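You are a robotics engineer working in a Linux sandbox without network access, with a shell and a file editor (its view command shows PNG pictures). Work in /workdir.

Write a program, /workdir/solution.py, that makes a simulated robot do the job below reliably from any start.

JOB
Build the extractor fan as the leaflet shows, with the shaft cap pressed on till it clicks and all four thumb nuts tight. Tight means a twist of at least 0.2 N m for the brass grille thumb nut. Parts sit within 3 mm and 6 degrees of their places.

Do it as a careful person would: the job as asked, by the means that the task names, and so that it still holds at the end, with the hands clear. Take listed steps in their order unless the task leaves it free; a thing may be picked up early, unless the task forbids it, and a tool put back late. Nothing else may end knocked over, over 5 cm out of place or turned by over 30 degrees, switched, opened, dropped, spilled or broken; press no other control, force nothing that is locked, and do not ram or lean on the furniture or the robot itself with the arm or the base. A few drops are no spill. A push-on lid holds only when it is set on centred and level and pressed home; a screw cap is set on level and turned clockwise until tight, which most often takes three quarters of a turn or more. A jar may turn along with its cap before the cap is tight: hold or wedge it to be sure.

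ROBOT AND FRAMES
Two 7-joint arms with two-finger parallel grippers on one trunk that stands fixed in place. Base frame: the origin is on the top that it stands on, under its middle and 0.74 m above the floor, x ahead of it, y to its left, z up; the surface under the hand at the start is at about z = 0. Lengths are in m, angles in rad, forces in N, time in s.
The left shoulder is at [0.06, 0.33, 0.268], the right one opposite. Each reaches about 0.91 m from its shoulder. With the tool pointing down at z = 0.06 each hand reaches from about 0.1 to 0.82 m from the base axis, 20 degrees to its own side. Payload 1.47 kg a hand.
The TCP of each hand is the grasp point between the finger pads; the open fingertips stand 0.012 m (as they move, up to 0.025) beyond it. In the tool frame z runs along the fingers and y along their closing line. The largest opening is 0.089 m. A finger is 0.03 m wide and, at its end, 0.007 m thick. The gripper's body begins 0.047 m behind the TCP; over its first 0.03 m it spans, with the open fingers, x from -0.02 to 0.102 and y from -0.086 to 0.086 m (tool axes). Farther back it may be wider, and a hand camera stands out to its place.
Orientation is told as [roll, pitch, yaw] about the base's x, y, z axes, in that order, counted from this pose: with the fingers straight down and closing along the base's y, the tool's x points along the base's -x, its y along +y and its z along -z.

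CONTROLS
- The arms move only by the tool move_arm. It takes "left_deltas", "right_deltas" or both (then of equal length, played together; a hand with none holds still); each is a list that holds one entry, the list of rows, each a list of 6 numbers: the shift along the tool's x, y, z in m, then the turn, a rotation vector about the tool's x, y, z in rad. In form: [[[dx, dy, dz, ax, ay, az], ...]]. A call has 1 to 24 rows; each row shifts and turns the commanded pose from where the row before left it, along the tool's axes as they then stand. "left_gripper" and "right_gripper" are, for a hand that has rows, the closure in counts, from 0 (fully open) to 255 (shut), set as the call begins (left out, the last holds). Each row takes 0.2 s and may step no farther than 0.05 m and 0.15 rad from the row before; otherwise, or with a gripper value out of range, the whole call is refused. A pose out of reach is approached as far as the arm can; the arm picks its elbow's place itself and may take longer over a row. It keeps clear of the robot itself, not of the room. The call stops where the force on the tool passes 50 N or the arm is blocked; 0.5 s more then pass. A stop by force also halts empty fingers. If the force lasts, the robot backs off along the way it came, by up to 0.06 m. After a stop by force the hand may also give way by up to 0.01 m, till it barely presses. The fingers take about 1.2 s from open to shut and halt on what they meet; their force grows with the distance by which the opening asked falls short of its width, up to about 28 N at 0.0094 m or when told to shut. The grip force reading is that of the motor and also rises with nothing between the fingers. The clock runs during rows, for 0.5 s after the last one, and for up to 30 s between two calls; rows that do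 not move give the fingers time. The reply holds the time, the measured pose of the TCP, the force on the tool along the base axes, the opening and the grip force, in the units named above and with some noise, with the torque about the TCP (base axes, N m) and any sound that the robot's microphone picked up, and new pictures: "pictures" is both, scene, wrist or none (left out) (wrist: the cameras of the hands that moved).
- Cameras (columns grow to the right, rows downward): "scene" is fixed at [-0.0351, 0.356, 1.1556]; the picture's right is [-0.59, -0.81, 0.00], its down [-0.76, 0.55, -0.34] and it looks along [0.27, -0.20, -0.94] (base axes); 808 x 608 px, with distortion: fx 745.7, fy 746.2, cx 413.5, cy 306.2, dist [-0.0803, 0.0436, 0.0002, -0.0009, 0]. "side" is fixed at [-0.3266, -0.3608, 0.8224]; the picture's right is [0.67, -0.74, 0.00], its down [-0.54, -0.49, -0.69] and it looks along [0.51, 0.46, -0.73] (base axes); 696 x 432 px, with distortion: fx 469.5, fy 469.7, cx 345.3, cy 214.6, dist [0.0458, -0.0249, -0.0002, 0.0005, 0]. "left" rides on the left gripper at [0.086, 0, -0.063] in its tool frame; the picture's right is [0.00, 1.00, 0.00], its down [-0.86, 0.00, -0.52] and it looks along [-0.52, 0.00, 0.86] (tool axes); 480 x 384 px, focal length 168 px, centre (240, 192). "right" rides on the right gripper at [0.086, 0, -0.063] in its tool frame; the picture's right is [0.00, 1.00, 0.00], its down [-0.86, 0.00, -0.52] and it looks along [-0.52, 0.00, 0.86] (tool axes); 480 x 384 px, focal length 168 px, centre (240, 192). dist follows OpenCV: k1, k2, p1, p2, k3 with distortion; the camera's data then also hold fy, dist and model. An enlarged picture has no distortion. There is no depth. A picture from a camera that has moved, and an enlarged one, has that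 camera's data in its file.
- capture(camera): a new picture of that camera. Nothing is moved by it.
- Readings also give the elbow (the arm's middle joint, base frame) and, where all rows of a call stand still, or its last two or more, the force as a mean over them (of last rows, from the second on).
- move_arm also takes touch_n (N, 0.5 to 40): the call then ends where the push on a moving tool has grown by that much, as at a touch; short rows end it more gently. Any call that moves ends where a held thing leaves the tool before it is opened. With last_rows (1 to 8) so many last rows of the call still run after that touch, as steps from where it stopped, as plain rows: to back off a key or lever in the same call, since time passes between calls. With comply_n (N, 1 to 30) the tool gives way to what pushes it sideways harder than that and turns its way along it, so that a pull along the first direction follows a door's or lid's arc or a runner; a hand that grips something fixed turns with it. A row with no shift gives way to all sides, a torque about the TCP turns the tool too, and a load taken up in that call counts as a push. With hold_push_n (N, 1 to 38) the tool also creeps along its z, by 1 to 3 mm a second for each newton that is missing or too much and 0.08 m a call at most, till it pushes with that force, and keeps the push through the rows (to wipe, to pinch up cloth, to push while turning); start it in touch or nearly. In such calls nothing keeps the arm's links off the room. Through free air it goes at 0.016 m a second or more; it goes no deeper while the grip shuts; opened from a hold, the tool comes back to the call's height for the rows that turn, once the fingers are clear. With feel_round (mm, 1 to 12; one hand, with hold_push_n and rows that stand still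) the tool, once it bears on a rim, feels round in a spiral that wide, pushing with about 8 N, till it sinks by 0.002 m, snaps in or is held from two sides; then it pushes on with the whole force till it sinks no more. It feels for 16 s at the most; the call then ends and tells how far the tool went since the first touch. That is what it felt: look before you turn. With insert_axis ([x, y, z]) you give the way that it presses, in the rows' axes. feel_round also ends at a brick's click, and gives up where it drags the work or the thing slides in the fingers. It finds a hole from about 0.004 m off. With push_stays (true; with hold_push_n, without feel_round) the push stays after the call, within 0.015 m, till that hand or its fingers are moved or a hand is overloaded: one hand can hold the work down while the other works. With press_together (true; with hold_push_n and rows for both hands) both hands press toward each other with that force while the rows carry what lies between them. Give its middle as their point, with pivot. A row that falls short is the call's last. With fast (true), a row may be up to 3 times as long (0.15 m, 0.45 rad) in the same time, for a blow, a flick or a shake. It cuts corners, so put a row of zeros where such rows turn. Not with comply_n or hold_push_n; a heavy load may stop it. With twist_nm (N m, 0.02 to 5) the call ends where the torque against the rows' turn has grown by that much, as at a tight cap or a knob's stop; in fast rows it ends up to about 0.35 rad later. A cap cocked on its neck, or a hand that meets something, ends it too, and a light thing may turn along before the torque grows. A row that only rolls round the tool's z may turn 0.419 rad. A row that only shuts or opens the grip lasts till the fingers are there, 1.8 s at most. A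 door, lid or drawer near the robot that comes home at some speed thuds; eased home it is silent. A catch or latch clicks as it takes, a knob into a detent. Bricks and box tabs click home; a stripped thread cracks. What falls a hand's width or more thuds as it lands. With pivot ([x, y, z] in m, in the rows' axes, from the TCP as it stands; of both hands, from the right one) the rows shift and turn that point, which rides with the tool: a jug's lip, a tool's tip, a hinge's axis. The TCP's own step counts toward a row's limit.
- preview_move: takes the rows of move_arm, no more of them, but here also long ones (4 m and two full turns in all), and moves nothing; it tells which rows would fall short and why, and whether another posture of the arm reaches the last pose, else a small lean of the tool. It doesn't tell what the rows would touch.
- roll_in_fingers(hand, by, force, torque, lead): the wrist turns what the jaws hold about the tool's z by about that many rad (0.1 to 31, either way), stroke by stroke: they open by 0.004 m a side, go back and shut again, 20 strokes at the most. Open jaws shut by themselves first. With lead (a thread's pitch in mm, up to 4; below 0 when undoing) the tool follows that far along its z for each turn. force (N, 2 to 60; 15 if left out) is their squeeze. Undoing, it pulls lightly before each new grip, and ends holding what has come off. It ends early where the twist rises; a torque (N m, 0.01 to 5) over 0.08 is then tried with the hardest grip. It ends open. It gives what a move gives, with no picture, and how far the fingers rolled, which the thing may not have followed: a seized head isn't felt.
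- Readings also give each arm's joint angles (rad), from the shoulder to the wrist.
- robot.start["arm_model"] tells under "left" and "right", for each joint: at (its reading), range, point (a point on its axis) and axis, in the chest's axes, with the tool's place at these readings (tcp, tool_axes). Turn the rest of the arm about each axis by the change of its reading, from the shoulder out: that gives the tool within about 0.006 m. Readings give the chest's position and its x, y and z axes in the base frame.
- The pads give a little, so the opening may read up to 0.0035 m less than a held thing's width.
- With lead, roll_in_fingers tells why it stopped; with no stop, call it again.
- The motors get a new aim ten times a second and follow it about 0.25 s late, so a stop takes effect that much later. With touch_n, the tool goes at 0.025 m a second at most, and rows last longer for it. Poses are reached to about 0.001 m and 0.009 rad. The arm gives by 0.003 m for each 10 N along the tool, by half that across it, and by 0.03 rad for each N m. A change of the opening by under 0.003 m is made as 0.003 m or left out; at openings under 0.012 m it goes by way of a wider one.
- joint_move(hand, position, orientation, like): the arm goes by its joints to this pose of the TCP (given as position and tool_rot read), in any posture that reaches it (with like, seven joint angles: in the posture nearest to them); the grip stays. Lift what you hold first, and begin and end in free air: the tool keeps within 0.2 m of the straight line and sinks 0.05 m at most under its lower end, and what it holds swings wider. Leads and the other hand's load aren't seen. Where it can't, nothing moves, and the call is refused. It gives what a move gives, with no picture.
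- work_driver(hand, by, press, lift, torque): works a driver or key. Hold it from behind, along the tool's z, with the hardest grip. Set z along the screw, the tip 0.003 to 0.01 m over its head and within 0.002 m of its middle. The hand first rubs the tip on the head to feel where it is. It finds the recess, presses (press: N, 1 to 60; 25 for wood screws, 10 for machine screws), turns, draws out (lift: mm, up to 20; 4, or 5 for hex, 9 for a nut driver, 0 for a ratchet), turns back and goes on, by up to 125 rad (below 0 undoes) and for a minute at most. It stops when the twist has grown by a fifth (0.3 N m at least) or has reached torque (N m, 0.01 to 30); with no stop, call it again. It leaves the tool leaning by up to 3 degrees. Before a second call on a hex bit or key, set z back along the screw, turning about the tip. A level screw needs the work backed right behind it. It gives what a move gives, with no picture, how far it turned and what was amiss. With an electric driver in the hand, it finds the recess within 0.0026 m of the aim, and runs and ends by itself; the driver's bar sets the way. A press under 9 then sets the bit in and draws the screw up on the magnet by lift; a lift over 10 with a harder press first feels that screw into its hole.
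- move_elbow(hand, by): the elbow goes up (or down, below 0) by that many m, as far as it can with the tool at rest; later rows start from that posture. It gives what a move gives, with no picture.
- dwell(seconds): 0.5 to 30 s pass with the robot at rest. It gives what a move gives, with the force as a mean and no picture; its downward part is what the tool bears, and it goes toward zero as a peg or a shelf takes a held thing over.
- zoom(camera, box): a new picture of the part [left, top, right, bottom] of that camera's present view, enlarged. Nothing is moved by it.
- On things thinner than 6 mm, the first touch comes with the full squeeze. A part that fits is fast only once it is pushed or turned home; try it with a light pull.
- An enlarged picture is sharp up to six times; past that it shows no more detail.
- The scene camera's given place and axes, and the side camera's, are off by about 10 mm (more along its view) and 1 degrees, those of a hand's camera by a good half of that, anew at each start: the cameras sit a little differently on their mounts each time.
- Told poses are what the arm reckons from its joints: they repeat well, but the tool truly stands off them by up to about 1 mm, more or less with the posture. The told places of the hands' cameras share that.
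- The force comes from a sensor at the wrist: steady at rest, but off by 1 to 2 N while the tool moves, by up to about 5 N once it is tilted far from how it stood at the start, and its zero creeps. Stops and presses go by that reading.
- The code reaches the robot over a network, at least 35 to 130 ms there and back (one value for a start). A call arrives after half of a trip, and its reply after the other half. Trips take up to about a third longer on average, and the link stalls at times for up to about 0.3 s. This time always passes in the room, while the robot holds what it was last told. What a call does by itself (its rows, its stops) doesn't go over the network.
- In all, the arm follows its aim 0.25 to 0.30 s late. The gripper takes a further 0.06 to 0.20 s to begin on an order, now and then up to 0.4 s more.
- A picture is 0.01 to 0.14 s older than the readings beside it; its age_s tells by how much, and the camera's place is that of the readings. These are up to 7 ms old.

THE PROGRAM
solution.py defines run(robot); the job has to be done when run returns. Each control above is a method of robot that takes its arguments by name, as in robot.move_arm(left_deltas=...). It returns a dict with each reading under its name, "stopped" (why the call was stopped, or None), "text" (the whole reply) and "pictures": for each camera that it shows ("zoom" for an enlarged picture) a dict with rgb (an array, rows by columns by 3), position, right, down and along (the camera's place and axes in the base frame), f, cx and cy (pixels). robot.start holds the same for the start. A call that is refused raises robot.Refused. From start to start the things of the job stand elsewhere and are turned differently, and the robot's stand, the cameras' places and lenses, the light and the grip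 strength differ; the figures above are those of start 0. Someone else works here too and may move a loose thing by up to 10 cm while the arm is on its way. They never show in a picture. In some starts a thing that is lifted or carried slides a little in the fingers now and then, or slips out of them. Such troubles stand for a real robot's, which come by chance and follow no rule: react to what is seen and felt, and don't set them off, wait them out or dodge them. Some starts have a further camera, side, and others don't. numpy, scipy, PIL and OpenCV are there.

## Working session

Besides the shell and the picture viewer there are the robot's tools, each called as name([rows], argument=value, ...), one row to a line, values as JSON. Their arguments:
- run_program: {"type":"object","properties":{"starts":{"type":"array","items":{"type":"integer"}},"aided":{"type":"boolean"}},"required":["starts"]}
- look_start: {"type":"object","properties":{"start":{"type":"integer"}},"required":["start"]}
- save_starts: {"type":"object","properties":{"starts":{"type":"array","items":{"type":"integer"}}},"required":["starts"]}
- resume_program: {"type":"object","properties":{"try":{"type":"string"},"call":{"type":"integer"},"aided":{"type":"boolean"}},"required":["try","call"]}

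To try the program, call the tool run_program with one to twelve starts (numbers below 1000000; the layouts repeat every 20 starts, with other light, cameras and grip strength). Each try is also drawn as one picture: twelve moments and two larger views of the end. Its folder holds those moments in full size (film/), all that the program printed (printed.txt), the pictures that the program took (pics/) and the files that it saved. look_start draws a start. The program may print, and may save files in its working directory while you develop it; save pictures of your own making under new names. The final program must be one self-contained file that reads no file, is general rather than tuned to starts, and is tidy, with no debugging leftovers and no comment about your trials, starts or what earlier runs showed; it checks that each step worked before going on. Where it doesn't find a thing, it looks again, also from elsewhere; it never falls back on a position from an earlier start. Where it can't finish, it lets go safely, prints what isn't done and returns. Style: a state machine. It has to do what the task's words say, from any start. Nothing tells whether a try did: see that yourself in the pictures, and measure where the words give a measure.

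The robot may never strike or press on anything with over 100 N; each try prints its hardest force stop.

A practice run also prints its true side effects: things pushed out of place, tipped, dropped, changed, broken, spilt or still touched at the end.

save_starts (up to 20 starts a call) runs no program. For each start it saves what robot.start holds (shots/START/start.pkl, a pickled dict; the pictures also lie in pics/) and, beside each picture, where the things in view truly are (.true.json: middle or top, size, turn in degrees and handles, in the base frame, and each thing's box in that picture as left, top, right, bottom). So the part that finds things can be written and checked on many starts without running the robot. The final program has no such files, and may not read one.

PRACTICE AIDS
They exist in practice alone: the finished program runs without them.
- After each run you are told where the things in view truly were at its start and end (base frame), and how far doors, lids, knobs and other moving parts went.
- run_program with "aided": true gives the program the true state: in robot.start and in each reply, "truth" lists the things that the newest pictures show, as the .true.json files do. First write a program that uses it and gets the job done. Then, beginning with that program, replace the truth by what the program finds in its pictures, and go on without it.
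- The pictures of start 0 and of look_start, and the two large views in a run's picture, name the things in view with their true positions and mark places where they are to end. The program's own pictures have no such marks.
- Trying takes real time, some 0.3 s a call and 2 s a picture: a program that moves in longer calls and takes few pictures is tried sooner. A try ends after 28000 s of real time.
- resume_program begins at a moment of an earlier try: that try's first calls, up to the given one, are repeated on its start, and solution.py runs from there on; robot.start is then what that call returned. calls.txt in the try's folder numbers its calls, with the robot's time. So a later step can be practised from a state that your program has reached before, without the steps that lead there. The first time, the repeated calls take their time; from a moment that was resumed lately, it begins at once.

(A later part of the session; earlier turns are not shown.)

```bash
cd /workdir && cat src/30_vision.py src/35_find.py
```

```text
# ---------------------------------------------------------------- pictures

class View:
    """A picture, the camera's pose, and what may stand in front of the things in it."""

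    def __init__(self, picture, mount=Pose(), covers=(), gains=1.0):
        self.rgb = np.ascontiguousarray(picture["rgb"], np.uint8)
        axes = np.array([picture[k] for k in ("right", "down", "along")], float).T
        self.told = Pose(picture["position"], axes)
        self.camera = self.told @ mount
        self.f = vec(picture["f"], picture.get("fy", picture["f"]))
        self.centre = vec(picture["cx"], picture["cy"]) - 0.5
        self.dist = picture.get("dist")
        self.size = vec(self.rgb.shape[1], self.rgb.shape[0])
        self.covers = list(covers)
        self.tone = cv2.GaussianBlur((self.rgb * gains).astype(np.float32), (0, 0), 0.8)

    def without(self, uncover):
        """The same view, less the covers for which uncover holds."""
        view = copy.copy(self)
        view.covers = [cover for cover in self.covers if not uncover(cover)]
        return view

    def project(self, points):
        c = self.camera.into(points)
        xy = c[..., :2] / np.maximum(c[..., 2:], 1e-4)
        if self.dist is not None:
            r2 = np.minimum((xy ** 2).sum(-1, keepdims=True), 2.5)
            xy = xy * (1 + self.dist[0] * r2 + self.dist[1] * r2 ** 2)
        return xy * self.f + self.centre

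    def rays(self, uv):
        """The directions through pixels of a picture without distortion."""
        xy = (np.asarray(uv, float) - self.centre) / self.f
        return unit(np.insert(xy, 2, 1, axis=-1) @ self.camera.R.T)

    def on_level(self, uv, z):
        ray = self.rays(uv)
        return self.camera.p + ray * (z - self.camera.p[2]) / np.minimum(ray[..., 2:], -1e-3)

    def pixel(self, point):
        """The size of a pixel at that point, in m."""
        return max(self.camera.into(point)[2], 0.02) / self.f[0]

    def shows(self, points, margin=3):
        uv = self.project(points)
        seen = ((uv > margin) & (uv < self.size - 1 - margin)).all(-1)
        for cover in self.covers:
            seen[seen] = ~cover.hides(self.camera.p, points[seen], 0.0007)
        return seen

    def share_shown(self, thing):
        return self.shows(thing.points[::1 + len(thing.points) // 150]).mean()

    def outline(self, thing, spacing=5, whole=False):
        """The edge points of a thing that should show, and their tangents (base frame)."""
        eye = thing.pose.into(self.camera.p)
        edges = thing.shape.edges(eye, spacing * self.pixel(thing.middle))
        towards = unit(eye - edges[:, :3])
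        keep = ~thing.shape.hides(eye, edges[:, :3] + 0.0006 * towards, -0.0001)
        keep &= np.abs((towards * edges[:, 3:]).sum(1)) < 0.97
        points, tangents = thing.pose.out(edges[keep, :3]), edges[keep, 3:] @ thing.pose.R.T
        seen = slice(None) if whole else self.shows(points)
        return points[seen], tangents[seen]

    def find_edges(self, points, tangents, reach):
        """Looks across the outline for the likeliest edge within reach of each point.

        Gives the direction of each search, how far along it the edge lies, and its clearness.
        """
        uv = self.project(points)
        along = unit(self.project(points + 1e-4 * tangents) - uv)
        across = along[:, ::-1] * (1, -1)
        slant = np.stack([((self.project(points + 1e-4 * d) - uv) * across).sum(1) / 1e-4
                          for d in (X, Y, Z)], 1)
        reach = max(reach / self.pixel(points.mean(0)), 2.0)
        step = max(0.5, reach / 14)
        offsets = np.arange(-reach - 2 * step, reach + 2.5 * step, step)
        at = uv[:, None] + across[:, None] * offsets[:, None]
        tone = sum(sample(self.tone, at + k * along[:, None]) for k in (-1.5, 0, 1.5)) / 3
        level = tone.mean((1, 2))[:, None] + 20
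        slope = norm(np.gradient(tone, axis=1), axis=2) / level / min(step, 1.5)
        a, b, c = slope[:, :-2], slope[:, 1:-1], slope[:, 2:]
        clearness = np.where((b >= a) & (b > c), b ** 2 / (b ** 2 + 0.04 ** 2), 0)
        i, k = np.arange(len(uv)), (clearness * np.exp(-(offsets[1:-1] / reach) ** 2)).argmax(1)
        fine = 0.5 * (a - c)[i, k] / np.minimum((a - 2 * b + c)[i, k], -1e-9)
        found = offsets[k + 1] + step * np.clip(fine, -1, 1)
        return unit(slant), found / norm(slant, axis=1), clearness[i, k]


def sample(image, uv):
    uv = np.clip(uv, -10, 4000).astype(np.float32)
    return cv2.remap(image, uv[..., 0], uv[..., 1], cv2.INTER_LINEAR,
                     borderMode=cv2.BORDER_REPLICATE)


# ---------------------------------------------------------------- fitting shapes to pictures

Fit = namedtuple("Fit", "thing score spread")
FRAME_SCORE = 0.73


def leeway(shift, swing, axes=np.eye(3)):
    """How far a pose may be off along and about these axes: its columns are such errors."""
    return np.kron(np.eye(2), axes) * np.r_[np.broadcast_to(shift, 3), np.broadcast_to(swing, 3)]


def fit_edges(views, guess, free, reach):
    """Moves a thing, within its leeway, till its outline lies on the edges in the views."""
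    x, thing, pivot = np.zeros(6), guess, guess.middle
    for reach in np.r_[np.geomspace(reach, 0.0006, 6), 0.0005]:
        rows, offsets, weights, scales = [], [], [], []
        for view in views:
            points, tangents = view.outline(thing)
            if len(points) < 4:
                continue
            across, offset, clearness = view.find_edges(points, tangents, reach)
            pixel = view.pixel(pivot)
            rows.append(np.hstack([across, np.cross(points - thing.middle, across)]) @ free)
            offsets.append(offset)
            noise = np.hypot(0.5 * pixel, 0.0001 + reach / 8)
            weights.append(clearness * min(1, 60 / len(points)) / noise ** 2)
            scales.append(np.full(len(points), max(reach / 3, 0.7 * pixel)))
        if not rows:
            return Fit(guess, 0.0, free @ free.T)
        J, offset, weight, scale = map(np.concatenate, (rows, offsets, weights, scales))
        step = np.zeros(6)
        for strictness in (0.3, 1, 1, 1):
            w = weight / (1 + ((offset - J @ step) / scale) ** 2) ** strictness
            spread = np.linalg.inv(J.T @ (J * w[:, None]) + np.eye(6))
            step = spread @ (J.T @ (w * offset) - x)
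        x += step
        twist = free @ x
        thing = guess.at(guess.pose.turned(twist[3:], pivot).shifted(twist[:3]))
    return Fit(thing, edge_marks(views, thing).mean(), free @ spread @ free.T)


def edge_marks(views, thing):
    """For each point of a thing's outline, from 0 to 1, how well it lies on a clear edge."""
    marks = [np.zeros(1)]
    for view in views:
        points, tangents = view.outline(thing)
        if len(points) >= 4:
            near = np.hypot(0.00035, 0.9 * view.pixel(thing.middle))
            _, offset, clearness = view.find_edges(points, tangents, 1.5 * near)
            marks.append(np.sqrt(clearness) * np.exp(-0.5 * (offset / near) ** 2))
    return np.concatenate(marks)


def find_frame(view):
    """Searches a whole picture for the frame's plate and bore, and fits the best guesses."""
    cell, level = 0.003, MAT_TOP + PLATE_TOP
    grid = np.stack(np.meshgrid(np.arange(0, 0.75, cell), np.arange(-0.6, 0.6, cell), [level],
                                indexing="ij"), -1)[:, :, 0]
    seen = view.shows(grid.reshape(-1, 3)).reshape(grid.shape[:2])
    grey = cv2.GaussianBlur(np.log(sample(view.tone, view.project(grid)).sum(2) + 30), (0, 0), 1.3)
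    dx, dy = np.gradient(grey)
    lie = (dx + 1j * dy) ** 2 / (dx ** 2 + dy ** 2 + 0.04 ** 2) * seen
    guesses = []
    for yaw in np.radians(np.arange(-40, 50, 10)):
        edges = np.vstack([e for solid in FRAME.solids[:2] for e in solid.edges(None, cell)])
        edges = edges[edges[:, 2] > PLATE_TOP - 0.001].reshape(-1, 3) @ turn(Z * yaw).T
        stencil = np.zeros((75, 75), complex)
        stencil[tuple(np.round(edges[::2, :2].T / cell).astype(int) + 37)] = \
            -(edges[1::2, 0] + 1j * edges[1::2, 1]) ** 2
        match = sum(cv2.filter2D(part(lie), -1, part(stencil)) for part in (np.real, np.imag))
        for peak in np.argwhere(match == cv2.dilate(match, np.ones((21, 21)))):
            guesses.append((match[tuple(peak)], grid[tuple(peak)] - Z * PLATE_TOP, yaw))
    guesses.sort(key=lambda guess: -guess[0])
    fits = [fit_edges([view], Thing(FRAME, upright(p, yaw)), leeway(0.015, (0.02, 0.02, 0.1)), 0.007)
            for _, p, yaw in guesses[:6]]
    return max(fits, key=lambda fit: fit.score * min(1, view.share_shown(fit.thing) / 0.7))


def calibrate(sightings, mount):
    """The camera's true mount and the frame's pose, from (view, fit of the frame) pairs."""
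    slack = leeway(0.0004, 0.0015) ** 2
    first = sightings[0][1].thing.pose

    def unpack(x):
        return mount @ Pose(x[:3], turn(x[3:6])), upright((x[6], x[7], MAT_TOP), x[8])

    def misses(x):
        mounted, frame = unpack(x)
        found = [x[:6] / 0.02]
        for view, fit in sightings:
            seen = fit.thing.at(view.camera @ (view.told @ mounted).inv() @ frame)
            miss = np.r_[seen.middle - fit.thing.middle, turn_of(seen.pose.R @ fit.thing.pose.R.T)]
            found.append(np.linalg.solve(np.linalg.cholesky(fit.spread + slack), miss))
        return np.concatenate(found)

    result = least_squares(misses, np.r_[np.zeros(6), first.p[:2], first.yaw], loss="soft_l1")
    return (*unpack(result.x), float(np.sqrt(np.mean(result.fun ** 2))))
# ---------------------------------------------------------------- finding parts in pictures

COLOUR_SHARE = 0.45


class Patch:
    """A square of a picture, redrawn to scale on the level of its centre."""

    def __init__(self, view, centre, cell, half_width):
        self.eye, self.centre, self.cell = view.camera.p, centre, cell
        self.half = int(half_width / cell)
        steps = np.arange(-self.half, self.half + 1) * cell
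        self.points = centre + np.stack(np.meshgrid(steps, steps, [0], indexing="ij"), -1)[:, :, 0]
        self.seen = view.shows(self.points.reshape(-1, 3)).reshape(self.points.shape[:2])
        blur, uv = 0.4 * cell / view.pixel(centre), view.project(self.points)
        self.log = np.log(sample(cv2.GaussianBlur(view.tone, (0, 0), blur), uv) + 4)
        self.glare = sample(view.rgb, uv)[..., :2].min(2) > 235

    @classmethod
    def of_part(cls, view, middle, kind):
        radius = kind.shape.radius
        return cls(view, middle, min(radius / 16, 0.004), radius + min(2 * radius, 0.08))

    def cells(self, points):
        rays = points - self.eye
        on_level = self.eye + rays * (self.centre[2] - self.eye[2]) / np.minimum(rays[:, 2:], -1e-3)
        return np.clip((on_level - self.centre)[:, :2] / self.cell + self.half, 0, 2 * self.half)

    def behind(self, thing, grow=0.0):
        """The cells that lie within a thing's silhouette."""
        far = 3 * self.points.reshape(-1, 3) - 2 * self.eye
        return thing.hides(self.eye, far, grow).reshape(self.seen.shape)

    def ridges(self, image, width):
        """By how much the spots and streaks narrower than width stand out of an image."""
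        disc = cv2.getStructuringElement(cv2.MORPH_ELLIPSE, (int(width / self.cell) | 1,) * 2)
        return cv2.morphologyEx(image, cv2.MORPH_TOPHAT, disc)

    def colour(self, name):
        """The cells that have a part's colour; the mat counts as grey."""
        red, blue = self.log[..., 0] - self.log[..., 1], self.log[..., 2] - self.log[..., 1]
        light, warm = self.log.mean(2), red - blue
        if name == "red":
            found = red + 0.6 * blue > 0.25
        elif name == "yellow":
            found = (blue < -0.3) & (red > -0.1) & (red + 0.6 * blue < 0.25) | self.glare
        elif name == "green":
            found = (red < -0.25) & (blue < -0.15)
        elif name == "black":
            dim = np.minimum(light, np.percentile(light[self.seen], 35) if self.seen.any() else 0)
            found = (self.ridges(-dim, 0.028) > 0.22) & (np.abs(red) < 0.2) & (blue > -0.1)
        elif name == "blue":
            found = blue + 0.1 * np.minimum(self.ridges(-light, 0.075), 0.8) > 0.12
        elif name == "cream":
            found = ((self.ridges(warm, 0.024) + 0.5 * self.ridges(light, 0.024) > 0.15)
                     & (warm > 0.08) & (blue > -0.3) & (red < 0.3))
        else:
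            found = (self.ridges(light, 0.05) > 0.15) & (np.abs(warm) < 0.17)
        return found & self.seen

    def grain(self):
        """The edges as complex numbers: twice the direction across them, and their clearness."""
        dx, dy = np.gradient(cv2.GaussianBlur(self.log, (0, 0), 0.9), axis=(0, 1))
        return ((dx + 1j * dy) ** 2).sum(2) / ((dx ** 2 + dy ** 2).sum(2) + 0.003) * self.seen

    def colour_share(self, thing):
        """How much more of a part's colour lies on its main body than round it."""
        colour, blot = self.colour(thing.kind.colour), thing.kind.blot
        body = self.behind(Thing(Shape(thing.shape.solids[0]), thing.pose), -0.001) & self.seen
        rim = self.behind(thing, 0.5 * blot) & ~self.behind(thing, 0.15 * blot) & self.seen
        return colour[body].sum() / max(body.sum(), 1) - colour[rim].sum() / max(rim.sum(), 1)

    def seeds(self, kind, free):
        """The points among the free cells where a part's colour gathers, the likeliest first."""
        colour = (self.colour(kind.colour) & free).astype(np.float32)
        share = cv2.GaussianBlur(colour, (0, 0), 0.7 * kind.blot / self.cell)
        around_it = cv2.dilate(share, np.ones((int(3 * kind.blot / self.cell) | 1,) * 2))
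        peaks = (share >= around_it) & (share > 0.3)
        return list(self.points[peaks][np.argsort(-share[peaks])])


def likely_poses(view, kind, seed):
    """Slides a part's outline about a seed, in every attitude; gives the best matches first.

    The seed's height is that of the surface on which the part is taken to lie.
    """
    uv = view.project(seed)
    patch = Patch.of_part(view, view.on_level(uv, seed[2] + kind.shape.centre[2]), kind)
    slide = 18
    grain, colour = (sliding_window_view(np.pad(image, slide), (2 * slide + 1,) * 2)
                     for image in (patch.grain(), patch.colour(kind.colour)))
    body = kind.shape.solids[0].points
    body = 0.7 * body + 0.3 * body.mean(0)
    spacing = 2 * patch.cell / view.pixel(patch.centre)
    matches = []
    for attitude in kind.attitudes:
        thing = kind.at(Pose(R=attitude))
        middle = view.on_level(uv, seed[2] + thing.middle[2] - thing.foot)
        thing = kind.at(Pose(middle - thing.middle, attitude))
        points, tangents = view.outline(thing, spacing, whole=True)
        at, inside = patch.cells(points), patch.cells(thing.pose.out(body))
        along = unit(patch.cells(points + 1e-4 * tangents) - at) @ (1, -1j)
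        match = (np.tensordot(-along ** 2, grain[tuple(at.round().astype(int).T)], 1).real / len(at)
                 + 0.5 * colour[tuple(inside.round().astype(int).T)].mean(0))
        shift = np.array(np.unravel_index(match.argmax(), match.shape)) - slide
        matches.append((match.max(), thing.at(thing.pose.shifted(np.r_[shift * patch.cell, 0]))))
    return [thing for _, thing in sorted(matches, key=lambda match: -match[0])]


def fit_part(view, guess, off):
    """Fits a part that may be off by about so much across the line of sight."""
    sight = turn(tipping(Z, view.camera.p - guess.middle))
    swing = min(2 * off / guess.shape.radius, 0.2)
    return fit_edges([view], guess, leeway((off, off, 0.008), swing, sight), off)


def is_there(view, fit):
    thing = fit.thing
    return (fit.score > thing.kind.score and view.share_shown(thing) > 0.6 and
            Patch.of_part(view, thing.middle, thing.kind).colour_share(thing) > COLOUR_SHARE)


def recognise(view, kind, seed):
    """The fit of the part of that kind which lies at a seed, or None."""
    seed = view.on_level(view.project(likely_poses(view, kind, seed)[0].middle), seed[2])
    guesses = likely_poses(view, kind, seed)
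    standing = [guess for guess in guesses[4:] if guess.pose.tilt < 0.01][:1]
    fits = []
    for batch in (guesses[:4] + standing, guesses[4:28 if kind.shape.radius < 0.02 else 8]):
        fits += [fit_part(view, guess, min(kind.shape.radius / 7, 0.008)) for guess in batch]
        best = max(fits, key=lambda fit: (edge_marks([view], fit.thing) - 0.55).sum())
        if best.score < 0.5 or best.score > 0.88 and best.thing.pose.tilt < 0.1:
            break
    return best if is_there(view, best) else None


def set_straight(view, fit, supports, levels):
    """A fitted part, stood upright on one of the levels if the picture allows that."""
    thing = fit.thing
    if thing.kind.either_end and thing.pose.tilt > np.pi / 2:
        thing = thing.at(thing.pose.turned(np.pi * thing.pose.R[:, 0], thing.middle))
    for level in sorted(levels, key=lambda z: abs(z - thing.foot)):
        if thing.pose.tilt > 0.35 or abs(level - thing.foot) > 0.012:
            break
        middle = view.on_level(view.project(thing.middle), level + thing.shape.centre[2])
        stood = thing.at(upright(middle - thing.shape.centre, thing.pose.yaw))
        stood, score, _ = fit_edges([view], stood, leeway((0.002, 0.002, 0), (0, 0, 0.05)), 0.002)
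        if score > fit.score - 0.08 and abs(least_gap([stood], supports)) < 0.0015:
            return stood
    return thing


def fit_held(view, held, tool):
    """The fit of a part between the fingers, where it may have slid, or None."""
    best = fit_edges([view], held, leeway((0.0008, 0.0003, 0.0008), (0.01, 0.03, 0.04), tool.R), 0.002)
    if best.score < held.kind.score:
        pinch = held.pose.out(Z * held.kind.pinch)
        free = leeway((0.003, 0.0005, 0.003), (0.02, 0.15, 0.1), tool.R)
        for x, z, swing in itertools.product((-0.005, 0, 0.005), (-0.005, 0, 0.005), (-0.3, 0, 0.3)):
            slid = held.pose.turned(swing * tool.R[:, 1], pinch).shifted(tool.R @ (x, 0, z))
            fit = fit_edges([view], held.at(slid), free, 0.003)
            if fit.score - 0.03 > best.score:
                best = fit
    return best if best.score > held.kind.score - 0.15 else None
```

```bash
cd /workdir && cat src/40_arm.py src/45_cell.py
```

```text
# ---------------------------------------------------------------- the arms

FULL_OPENING = 0.0888
PALM = -0.0463
CAMERA = Pose((0.086, 0, -0.063), np.array([Y, (-0.8565, 0, -0.5162), (-0.5162, 0, 0.8565)]).T)
CAMERA_CASE = Shape(Box((0.062, -0.025, -0.10), (0.106, 0.025, -0.046)),
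                    Box((0.03, -0.015, -0.15), (0.09, 0.015, -0.09)))
LINK_MARGIN = 0.012
GIVE = 0.00045          # how far the arm gives along the tool, per newton
STILL = [0.0] * 6
LOST = "left the tool"


class Setback(Exception):
    """A step did not work out."""


def fingertip(opening):
    """How far beyond the TCP the fingertips stand."""
    return np.sqrt(0.055 ** 2 - (opening / 2 - 0.0089) ** 2) - 0.030


@functools.lru_cache(None)
def gripper(opening):
    tip, inner = fingertip(opening), opening / 2
    fingers = [Box((-half, side * y0, tip - z0), (half, side * (inner + thick), tip - z1))
               for half, y0, thick, z0, z1 in ((0.016, inner, 0.0095, 0, 0.022),
                                               (0.016, inner, 0.018, 0.022, 0.042),
                                               (0.02, min(inner, 0.03), 0.038, 0.042, 0.095))
               for side in (-1, 1)]
    return Shape(*fingers, Box((-0.021, -0.04, -0.08), (0.021, 0.04, PALM)),
                 Cylinder(0.08, -0.15, -0.077), Box((-0.052, -0.022, -0.12), (0, 0.022, -0.078)))


def folded(bearing, bend, roll):
    """A posture with the upper arm upright and the hand hanging from the forearm."""
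    return vec(bearing, -0.15, 0, bend, 0, 3.2 - bend, roll)


class Linkage:
    """An arm's kinematics and its bulk, as balls. A posture is a list of seven joint angles."""

    def __init__(self, start, hand):
        model = start["arm_model"][hand]
        chest = Pose(start["chest position"], np.array(start["chest axes"]).T)
        self.side = 1 if hand == "left" else -1
        self.known, self.limits = np.array(model["at"]), np.array(model["range"])
        self.pivots, self.axes = chest.out(model["point"]), unit(model["axis"] @ chest.R.T)
        self.tcp = chest @ Pose(model["tcp"], np.array(model["tool_axes"]).T)
        self.shoulder = self.pivots[0]
        balls = [(link, a + t * (b - a), r) for link, a, b, r in self.capsules()
                 for t in np.linspace(0, 1, 2 + int(norm(b - a) / 0.04))]
        self.link, self.centres, self.radii = (np.array(column) for column in zip(*balls))
        foot = flat(self.shoulder)[:2]
        self.stand = Thing(Shape(Cylinder(0.096, 0, 0.32, foot), Cylinder(0.128, 0, 0.012, foot),
                                 Box((-0.085, -0.04, 0), (0, 0.04, 0.06), Pose(np.r_[foot, 0]))))

    def capsules(self):
        _, lateral, upper, hinge, fore, cross, flange = -self.side * self.axes
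        s, e, w, f = self.pivots[[1, 3, 4, 6]]
        knee = w - 0.245 * fore
        chains = ((2, 0.048, s + 0.03 * lateral, s + 0.09 * lateral,
                   s + 0.08 * lateral + 0.09 * upper, s + 0.16 * upper),
                  (3, 0.047, s + 0.16 * upper, e + 0.035 * hinge, e - 0.08 * hinge),
                  (4, 0.045, e - 0.08 * hinge, knee - 0.07 * hinge, knee, w - 0.16 * fore),
                  (5, 0.035, w - 0.14 * fore, w - 0.06 * fore - 0.06 * cross, w - 0.06 * cross),
                  (6, 0.041, w - 0.05 * cross, w + 0.01 * cross, f - 0.12 * flange, f))
        return [(link, a, b, r) for link, r, *ends in chains for a, b in zip(ends, ends[1:])]

    def links(self, posture):
        """How each link has turned and shifted from where the model gives it."""
        turns, shifts = [np.eye(3)], [np.zeros(3)]
        for pivot, axis, by in zip(self.pivots, self.axes, posture - self.known):
            joint = turn(axis * by)
            shifts.append(shifts[-1] + turns[-1] @ (pivot - joint @ pivot))
            turns.append(turns[-1] @ joint)
        return np.array(turns), np.array(shifts)

    def tool_at(self, posture):
        turns, shifts = self.links(posture)
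        return Pose(shifts[7], turns[7]) @ self.tcp

    def balls(self, posture):
        turns, shifts = self.links(posture)
        return np.einsum("nij,nj->ni", turns[self.link], self.centres) + shifts[self.link]

    def steer(self, posture, goal, moving=np.ones(7), stride=0.15):
        """Moves the joints as little as it can to bring the tool straight to a pose."""
        for _ in range(45):
            turns, shifts = self.links(posture)
            tool = Pose(shifts[7], turns[7]) @ self.tcp
            error = np.r_[goal.p - tool.p, turn_of(goal.R @ tool.R.T)]
            if norm(error) < 3e-4:
                return posture
            axes = np.einsum("nij,nj->ni", turns[:7], self.axes)
            pivots = np.einsum("nij,nj->ni", turns[:7], self.pivots) + shifts[:7]
            J = np.hstack([np.cross(axes, tool.p - pivots), axes]).T * moving
            step = J.T @ np.linalg.solve(J @ J.T + 1e-4 * np.eye(6), error)
            posture = posture + step / max(1, np.abs(step).max() / stride)
        return None

    def allows(self, posture, spare=0.06):
        return posture is not None and bool(
            ((posture > self.limits[:, 0] + spare) & (posture < self.limits[:, 1] - spare)).all())

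    def follow(self, posture, goal):
        """The posture in which a straight move to a pose ends, or None."""
        posture = self.steer(posture, goal)
        return posture if self.allows(posture) else None

    def postures(self, goal):
        """Postures that reach a pose, with the elbow first upright and then swung aside."""
        wrist = goal.p - 0.25 * goal.axis - self.shoulder
        bearing = -self.side * np.arctan2(wrist[1], wrist[0])
        for swivel in (0, 0.7, -0.7, 1.4, -1.4):
            seed = vec(bearing - swivel, 0, swivel, 1.3, 0, 1.3, 0)
            x = goal.R[:, 0] @ self.tool_at(seed).R
            seed[6] = -self.side * np.arctan2(x[1], x[0])
            posture = self.steer(seed, goal, vec(1, 1, 0, 1, 1, 1, 1), 0.4)
            if posture is None and swivel == 0:
                return
            if posture is not None:
                posture[::2] = wrap(posture[::2])
                if self.allows(posture):
                    yield posture


def hand_at(tool, opening, load=None):
    """The things that ride with the tool; a load's pose counts from the tool."""
    hand = [Thing(gripper(round(opening * 2, 3) / 2), tool), Thing(CAMERA_CASE, tool)]
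    return hand + ([load.at(tool @ load.pose)] if load else [])


class Arm(Linkage):
    """An arm with its latest readings, its motions and its camera."""

    def __init__(self, robot, hand):
        super().__init__(robot.start, hand)
        self.robot, self.hand = robot, hand
        self.load, self.mount, self.gains, self.snaps = None, Pose(), np.ones(3), 0
        self.read(robot.start)

    def read(self, reply):
        def reading(name):
            return np.array(reply[f"{self.hand}_{name}"], float)

        axes = Rotation.from_euler("xyz", reading("tool_rot")).as_matrix() @ TOOL_DOWN
        self.tool, self.posture = Pose(reading("position"), axes), reading("joint angles")
        self.force, self.torque = reading("wrist_force"), reading("torque")
        self.opening = float(np.clip(reading("width"), 0, FULL_OPENING))
        self.stopped = reply.get("stopped") or ""
        self.snaps += "snap" in reply.get("text", "")

    @property
    def held(self):
        return self.load.at(self.tool @ self.load.pose)

    def bulk(self, posture=None):
        """The arm's links and its hand as things."""
        tool = self.tool if posture is None else self.tool_at(posture)
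        balls = self.balls(self.posture if posture is None else posture)
        return [Thing(Shape(Balls(balls, self.radii)))] + hand_at(tool, self.opening, self.load)

    def swept(self, run):
        return [thing for posture in run for thing in self.bulk(posture)]

    def link_room(self, posture, obstacles, enough=0.03):
        """The room that the links have, from the obstacles and from the hand and the stand."""
        balls, radii = self.balls(posture), self.radii + LINK_MARGIN
        hand = hand_at(self.tool_at(posture), self.opening)
        inner, outer = self.link <= 3, self.link >= 5
        return min(*(thing.room(balls, radii, enough) for thing in obstacles),
                   *(thing.room(balls[inner], radii[inner], enough) for thing in hand),
                   (cdist(balls[inner], balls[outer]) - radii[inner, None] - radii[outer]).min(),
                   self.stand.room(balls[outer], radii[outer], enough))

    def room(self, posture, obstacles, enough=0.03):
        hand = hand_at(self.tool_at(posture), self.opening, self.load)
        return min(least_gap(hand, obstacles + [self.stand], enough),
                   self.link_room(posture, obstacles, enough))

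    def way_is_free(self, a, b, obstacles, margin):
        """Whether the joints can go evenly from one posture to another."""
        shares = np.linspace(0, 1, 3 + int(np.abs(b - a) @ (9, 9, 6, 7, 4, 4, 2.5)))[1:-1]
        start, end = self.tool_at(a).p, self.tool_at(b).p
        for share in shares[np.argsort(np.abs(shares - 0.5))]:
            posture = a + share * (b - a)
            p = self.tool_at(posture).p
            if norm(p - start - share * (end - start)) > 0.15 or p[2] < min(start[2], end[2]) - 0.03:
                return False
            if self.room(posture, obstacles) < margin:
                return False
        return True

    def route(self, goal, obstacles):
        """The postures by which the arm can get to a goal posture, or None."""
        here = self.posture
        margin = min(0.015, *(self.room(end, obstacles) - 0.003 for end in (here, goal)))
        stops = [here, goal]
        for height in (0.26, 0.38):
            raised = [self.follow(end, tool.shifted(Z * max(height - tool.p[2], 0)))
                      for end in (here, goal) for tool in [self.tool_at(end)]]
            stops += [posture for posture in raised if posture is not None]
        for share, bend in ((0.5, 1.5), (0.25, 2.3), (0.75, 2.3), (0.5, 2.3)):
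            mid = here + share * (goal - here)
            stops.append(vec(mid[0] + mid[2], -0.35, 0, bend, 0, 1.2, mid[6]))
        stops += [folded(bearing, 1.6, end[6]) for bearing in (0.15, 0.7) for end in (here, goal)]
        stops += [folded(end[0] + end[2], 0.9, end[6]) for end in (here, goal)]
        usable = [i for i in range(2, len(stops)) if self.room(stops[i], obstacles) > margin]

        @functools.lru_cache(None)
        def free(i, k):
            return self.way_is_free(stops[i], stops[k], obstacles, margin)

        for count in range(4):
            for vias in itertools.permutations(usable, count):
                path = (0, *vias, 1)
                if all(free(*sorted(leg)) for leg in zip(path, path[1:])):
                    return [stops[i] for i in path[1:]]
        return None

    def swing(self, posture, tool):
        angles = Rotation.from_matrix(tool.R @ TOOL_DOWN).as_euler("xyz")
        self.read(self.robot.joint_move(hand=self.hand, position=tool.p.tolist(),
                                        orientation=angles.tolist(), like=posture.tolist()))

    def play(self, rows, opening=None, **options):
        if opening is not None:
            options[f"{self.hand}_gripper"] = int(round(255 * (1 - opening / FULL_OPENING)))
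        rows = [[float(v) for v in row] for row in rows]
        self.read(self.robot.move_arm(**{f"{self.hand}_deltas": [rows]}, **options))

    def grip(self, opening):
        self.play([STILL], opening)

    def line(self, goal, step=0.04, **options):
        """Moves the tool straight to a pose; tells whether nothing stopped it."""
        start = self.tool
        count = 1 + int(max(norm(goal.p - start.p) / step, start.turn_to(goal) / 0.12))
        poses = [start.towards(goal, i / count) for i in range(count + 1)]
        rows = [np.r_[a.into(b.p), turn_of(a.R.T @ b.R)] for a, b in zip(poses, poses[1:])]
        for first in range(0, count, 24):
            self.play(rows[first:first + 24], **options)
            if self.stopped:
                return False
        return True

    def move(self, goal, **options):
        if not self.line(goal, **options):
            raise Setback(f"the {self.hand} hand was stopped: {self.stopped}")

    def touch(self, goal, force=4):
        """Moves straight to a pose, or till something is felt; gives the distance left."""
        self.line(goal, 0.005, touch_n=force)
        if LOST in self.stopped and self.load:
            raise Setback(f"the {self.load.kind.name} has left the fingers")
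        return norm(goal.p - self.tool.p)

    def rise(self, height):
        """Lifts the tool straight up to a height."""
        for _ in range(3):
            if self.tool.p[2] < height - 0.005:
                self.line(Pose(flat(self.tool.p) + Z * height, self.tool.R))

    def nudge(self, shift):
        """Shifts the tool's aim, and rests long enough for a steady force reading."""
        self.play([np.r_[shift @ self.tool.R, 0, 0, 0], STILL, STILL])

    def push(self, floor, force):
        """Presses straight down in small steps, giving way sideways, and then lets up.

        Ends at a height, at a force, or when something snaps in; gives the height reached.
        """
        self.nudge(np.zeros(3))
        zero, snaps = self.force, self.snaps
        aim, felt = self.tool.p, np.zeros(3)
        for _ in range(60):
            if self.tool.p[2] < floor or felt[2] > force - 1 or self.snaps > snaps or self.stopped:
                break
            down = np.clip((force - felt[2]) * GIVE / 2, 0.0008, 0.003)
            shift = np.clip(flat(felt) * 0.00012, -0.001, 0.001) - Z * down
            self.nudge(shift)
            aim, felt = aim + shift, self.force - zero
        reached = self.tool.p
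        if not self.stopped:
            self.nudge(reached - aim)
        return reached[2]

    def roll(self, by, opening, end, step=0.41, **options):
        """Sets the grip, then rolls the tool about its z and brings it to a place meanwhile.

        Gives the angle by which it has rolled.
        """
        start, count = self.tool, 1 + int(abs(by) / step)
        shift = start.into(end) / count
        rows = [np.r_[shift @ turn(Z * by * i / count), 0, 0, by / count] for i in range(count)]
        self.play([STILL] + rows, opening, **options)
        return by / 2 + wrap((start.inv() @ self.tool).yaw - by / 2)

    def twist(self, by):
        """Rolls the tool a little; gives the torque that then bears on it."""
        self.play([[0, 0, 0, 0, 0, by], STILL, STILL])
        return self.torque[2]

    def picture(self, point=None, radius=None):
        """The hand camera's whole picture, or the part of it round a point, enlarged."""
        box = [0, 0, 480, 384]
        if point is not None:
            c = (self.tool @ CAMERA @ self.mount).into(point)
            depth = max(c[2], 0.03)
            half = np.clip(168 * radius * norm(c) / depth ** 2 / 0.8, 40, 240) * vec(1, 0.8)
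            middle = np.clip((240, 192) + 168 * c[:2] / depth, half, (480, 384) - half)
            box = np.r_[middle - half, middle + half].round().astype(int).tolist()
        return self.robot.zoom(camera=self.hand, box=box)["pictures"]["zoom"]
# ---------------------------------------------------------------- the bench and getting about on it

def are_apart(things, others):
    return all(a.gap(b, 0.03) > 0.025 for a in things for b in others)


def is_frame(thing):
    return thing.shape is FRAME_BULK


class Bench:
    """What is known to be where."""

    def __init__(self):
        self.frame, self.origin = None, Pose(0.3 * X)
        self.floor = [Thing(Shape(Box((0.15, -1, -0.04), (1, 1, 0.16))))]
        self.fixtures = [Thing(MAST)]
        self.loose = []
        self.fitted = []        # their poses count from the frame

    def lay_out(self, frame):
        self.frame = upright(flat(frame.p) + Z * MAT_TOP, wrap(frame.yaw, np.pi / 2))
        self.origin = upright(flat(frame.p), self.frame.yaw)
        self.floor = [Thing(Shape(solid), self.origin) for solid in (MAT, TOP)]
        self.fixtures = [Thing(MAST)] + [Thing(Shape(solid), self.origin)
                                         for solid in (LEAFLET, *WALLS)]

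    def fan(self):
        if self.frame is None:
            return []
        return [Thing(FRAME_BULK, self.frame)] + [t.at(self.frame @ t.pose) for t in self.fitted]

    def unfitted(self, kind):
        return kind.count - sum(thing.kind is kind for thing in self.fitted)

    def seat(self, kind):
        """The point where the next part of a kind belongs, counted from the frame."""
        if kind in PRESS_FITS:
            return flat(self.fitted[-1].pose.p) + Z * kind.seat
        return Z * kind.seat + (STUDS[-self.unfitted(kind)] if kind.count > 1 else 0)

    def lying(self, kind):
        return [thing for thing in self.loose if thing.kind is kind]

    def all_found(self, kind):
        return len(self.lying(kind)) == self.unfitted(kind)

    def neighbours(self, things):
        return [other for other in self.loose
                if other not in things and least_gap([other], things, 0.05) < 0.05]

    def can_hold(self, thing):
        """Whether a loose part could be there: resting on something, and inside no other."""
        fan, blot = self.fan(), thing.kind.blot
        others = [part for part in fan if part.kind is thing.kind]
        others += [part for part in self.loose if part.kind.blot > blot]
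        return (thing.foot > -0.008 and least_gap([thing], others) > -0.002
                and least_gap([thing], self.floor + fan + others) < 0.006)

    def note(self, thing):
        """Enters a loose part, in place of what it overlaps or of the stalest one too many."""
        self.loose = [old for old in self.loose if old.gap(thing) > -0.003] + [thing]
        for surplus in self.lying(thing.kind)[:-self.unfitted(thing.kind)]:
            self.loose.remove(surplus)

    def forget(self, thing):
        self.loose = [other for other in self.loose if other is not thing]

    def on_top(self, points):
        """Which of the points lie over the bench's top."""
        return (np.abs(self.origin.into(points)[..., :2]) < TOP.ends[1, :2] - 0.012).all(-1)

    def obstacles(self, but=None):
        loose = [thing for thing in self.loose if thing is not but]
        return self.floor + self.fixtures + self.fan() + loose


class Cell:
    """Both arms on the bench. One moves at a time, and the other makes way for it."""

    def __init__(self, robot):
        self.robot, self.bench = robot, Bench()
        self.arms = [Arm(robot, "left"), Arm(robot, "right")]
        self.active = self.arms[0]

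    def other(self, arm):
        return self.arms[self.arms[0] is arm]

    def obstacles(self, arm, but=None):
        """What an arm has to keep clear of, even once the other has made way."""
        return self.bench.obstacles(but) + [self.other(arm).stand]

    def reach(self, arm, tools, obstacles, margin=0.0):
        """Postures along a run of straight moves that leave the links room, or None."""
        for posture in arm.postures(tools[0]):
            run = []
            for tool in tools:
                posture = arm.follow(posture, tool)
                if posture is None or arm.link_room(posture, obstacles) < margin:
                    break
                run.append(posture)
            else:
                return run
        return None

    def travel(self, arm, posture, tool):
        route = arm.route(posture, self.obstacles(arm) + self.other(arm).bulk())
        for stop in route or ():
            self.active = arm
            arm.swing(stop, tool if stop is route[-1] else arm.tool_at(stop))
            if arm.stopped:
                raise Setback(f"the {arm.hand} arm was stopped on its way: {arm.stopped}")
        return route is not None

    def refuges(self, arm, things):
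        """The postures in which an arm can rest clear of some things: (posture, tool)."""
        postures = [folded(bearing, bend, roll) for bearing in np.arange(-1.75, 1.8, 0.35)
                    for bend in (1.5, 0.8) for roll in (arm.posture[6], np.copysign(2, arm.posture[6]))]
        postures.sort(key=lambda posture: 2 * abs(posture[0] + 0.35) + norm(posture - arm.posture))
        obstacles = self.obstacles(arm)
        return ((posture, arm.tool_at(posture)) for posture in postures
                if are_apart(things, arm.bulk(posture)) and arm.room(posture, obstacles) > 0.012)

    def park(self, arm, things):
        return any(self.travel(arm, *refuge) for refuge in itertools.islice(self.refuges(arm, things), 5))

    def can_make_way(self, arm, run):
        """Whether the other arm can be clear of an arm's run."""
        idle, swept = self.other(arm), arm.swept(run)
        return are_apart(swept, idle.bulk()) or any(self.refuges(idle, swept))

    def go(self, arm, run, tool):
        """Takes an arm to the first posture of a run, with the other arm clear of all of it."""
        idle, swept = self.other(arm), arm.swept(run)
        if are_apart(swept, idle.bulk()) and self.travel(arm, run[0], tool):
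            return True
        for backing_off in (False, True):
            if backing_off and not (any(self.refuges(idle, swept)) and self.park(arm, idle.bulk())):
                break
            for posture, parked in itertools.islice(self.refuges(idle, swept), 4):
                if (arm.route(run[0], self.obstacles(arm) + idle.bulk(posture))
                        and self.travel(idle, posture, parked) and self.travel(arm, run[0], tool)):
                    return True
        return False

    def covers(self, but=None, looking=None):
        """What may hide things from a camera; looking is the arm that bears the camera."""
        covers = self.bench.fixtures + self.bench.fan() + self.bench.loose
        for arm in self.arms:
            covers += [arm.stand] + [thing for thing in arm.bulk()
                                     if arm is not looking or thing.shape is not CAMERA_CASE]
        return [thing for thing in covers if thing is not but]

    def view(self, arm, point=None, radius=None):
        return View(arm.picture(point, radius), arm.mount, self.covers(looking=arm), arm.gains)

    def visit(self, point, distance, shunned=()):
        """Brings a hand to where its camera sees a point, but not to a shunned pose."""
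        def cost(choice):
            arm, tool, pitch = choice
            return (2 * pitch + 0.15 * arm.tool.turn_to(tool) + 0.3 * (arm is not self.active)
                    + 3 * abs(norm(flat(tool.p - arm.shoulder)) - 0.35))

        choices = [(arm, Pose(point - distance * axes[:, 2], axes), pitch)
                   for arm in self.arms for pitch in (0, 0.4, 0.8) for yaw in around(12)
                   for axes in [pointing_down(yaw, pitch)]]
        for arm, tool, _ in sorted(choices, key=cost):
            eye, hand, obstacles = (tool @ CAMERA).p, hand_at(tool, arm.opening), self.obstacles(arm)
            sight = point + np.linspace(0.03, distance, 20)[:, None] * unit(eye - point)
            if (any(norm(eye - (pose @ CAMERA).p) < 0.08 for pose in shunned)
                    or min(thing.room(sight) for thing in obstacles + [arm.stand]) < 0.004
                    or least_gap(hand, obstacles + [arm.stand]) < 0.02
                    or least_gap(hand, [self.other(arm).stand], 0.09) < 0.08):
                continue
            run = self.reach(arm, [tool], obstacles, 0.005)
            if run and arm.bulk(run[0])[0].room(sight) > 0.01 and self.go(arm, run, tool):
                return arm
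        return None

    def locate_frame(self):
        """Finds the frame roughly, in the first pictures or else in new ones."""
        def views():
            for name, picture in self.robot.start["pictures"].items():
                arm = next((arm for arm in self.arms if arm.hand == name), None)
                yield View(picture, covers=self.covers(looking=arm))
            for y in (0.0, 0.2, -0.2):
                arm = self.visit(vec(0.3, y, 0.17), 0.17)
                if arm:
                    yield self.view(arm)
                yield View(self.robot.capture(camera="scene")["pictures"]["scene"],
                           covers=self.covers())

        for view in views():
            fit = find_frame(view)
            if fit.score > FRAME_SCORE and view.share_shown(fit.thing) > 0.5:
                return self.bench.lay_out(fit.thing.pose)
        raise Setback("the fan's frame is nowhere to be seen")

    def calibrate(self, arm):
        """Looks at the frame from all sides to learn where the hand's camera truly sits."""
        frame, sightings = self.bench.frame, []
        plans = []
        for i, yaw in enumerate(around(6)):
            tool = Pose(frame.p + Z * (0.21, 0.26)[i % 2] + 0.02 * heading(yaw), pointing_down(yaw))
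            run = self.reach(arm, [tool], self.obstacles(arm))
            if run and arm.room(run[0], self.obstacles(arm)) > 0.005:
                plans.append((run, tool))
        towards = -np.sign(arm.posture[6])
        for run, tool in sorted(plans, key=lambda plan: towards * plan[0][0][6]):
            if not self.go(arm, run, tool):
                continue
            view = self.view(arm, frame.p + Z * PLATE_TOP, 0.12).without(is_frame)
            fit = find_frame(view)
            if fit.score > FRAME_SCORE and norm(fit.thing.pose.p - frame.p) < 0.08:
                sightings.append((view, fit))
        if len(sightings) < 3:
            raise Setback(f"the {arm.hand} camera does not show the frame")
        mount, frame, miss = calibrate(sightings, arm.mount)
        if miss > 2.5:
            raise Setback(f"the {arm.hand} camera's pictures of the frame disagree")
        arm.mount = mount
        self.bench.lay_out(frame)
        floor = Patch(self.view(arm), self.bench.frame.p, 0.005, 0.25)
        points = self.bench.origin.into(floor.points[floor.seen])
        grey = np.exp(np.median(floor.log[floor.seen][MAT.distance(points - Z * 0.01) < -0.005], 0))
        arm.gains = grey.mean() / grey
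```

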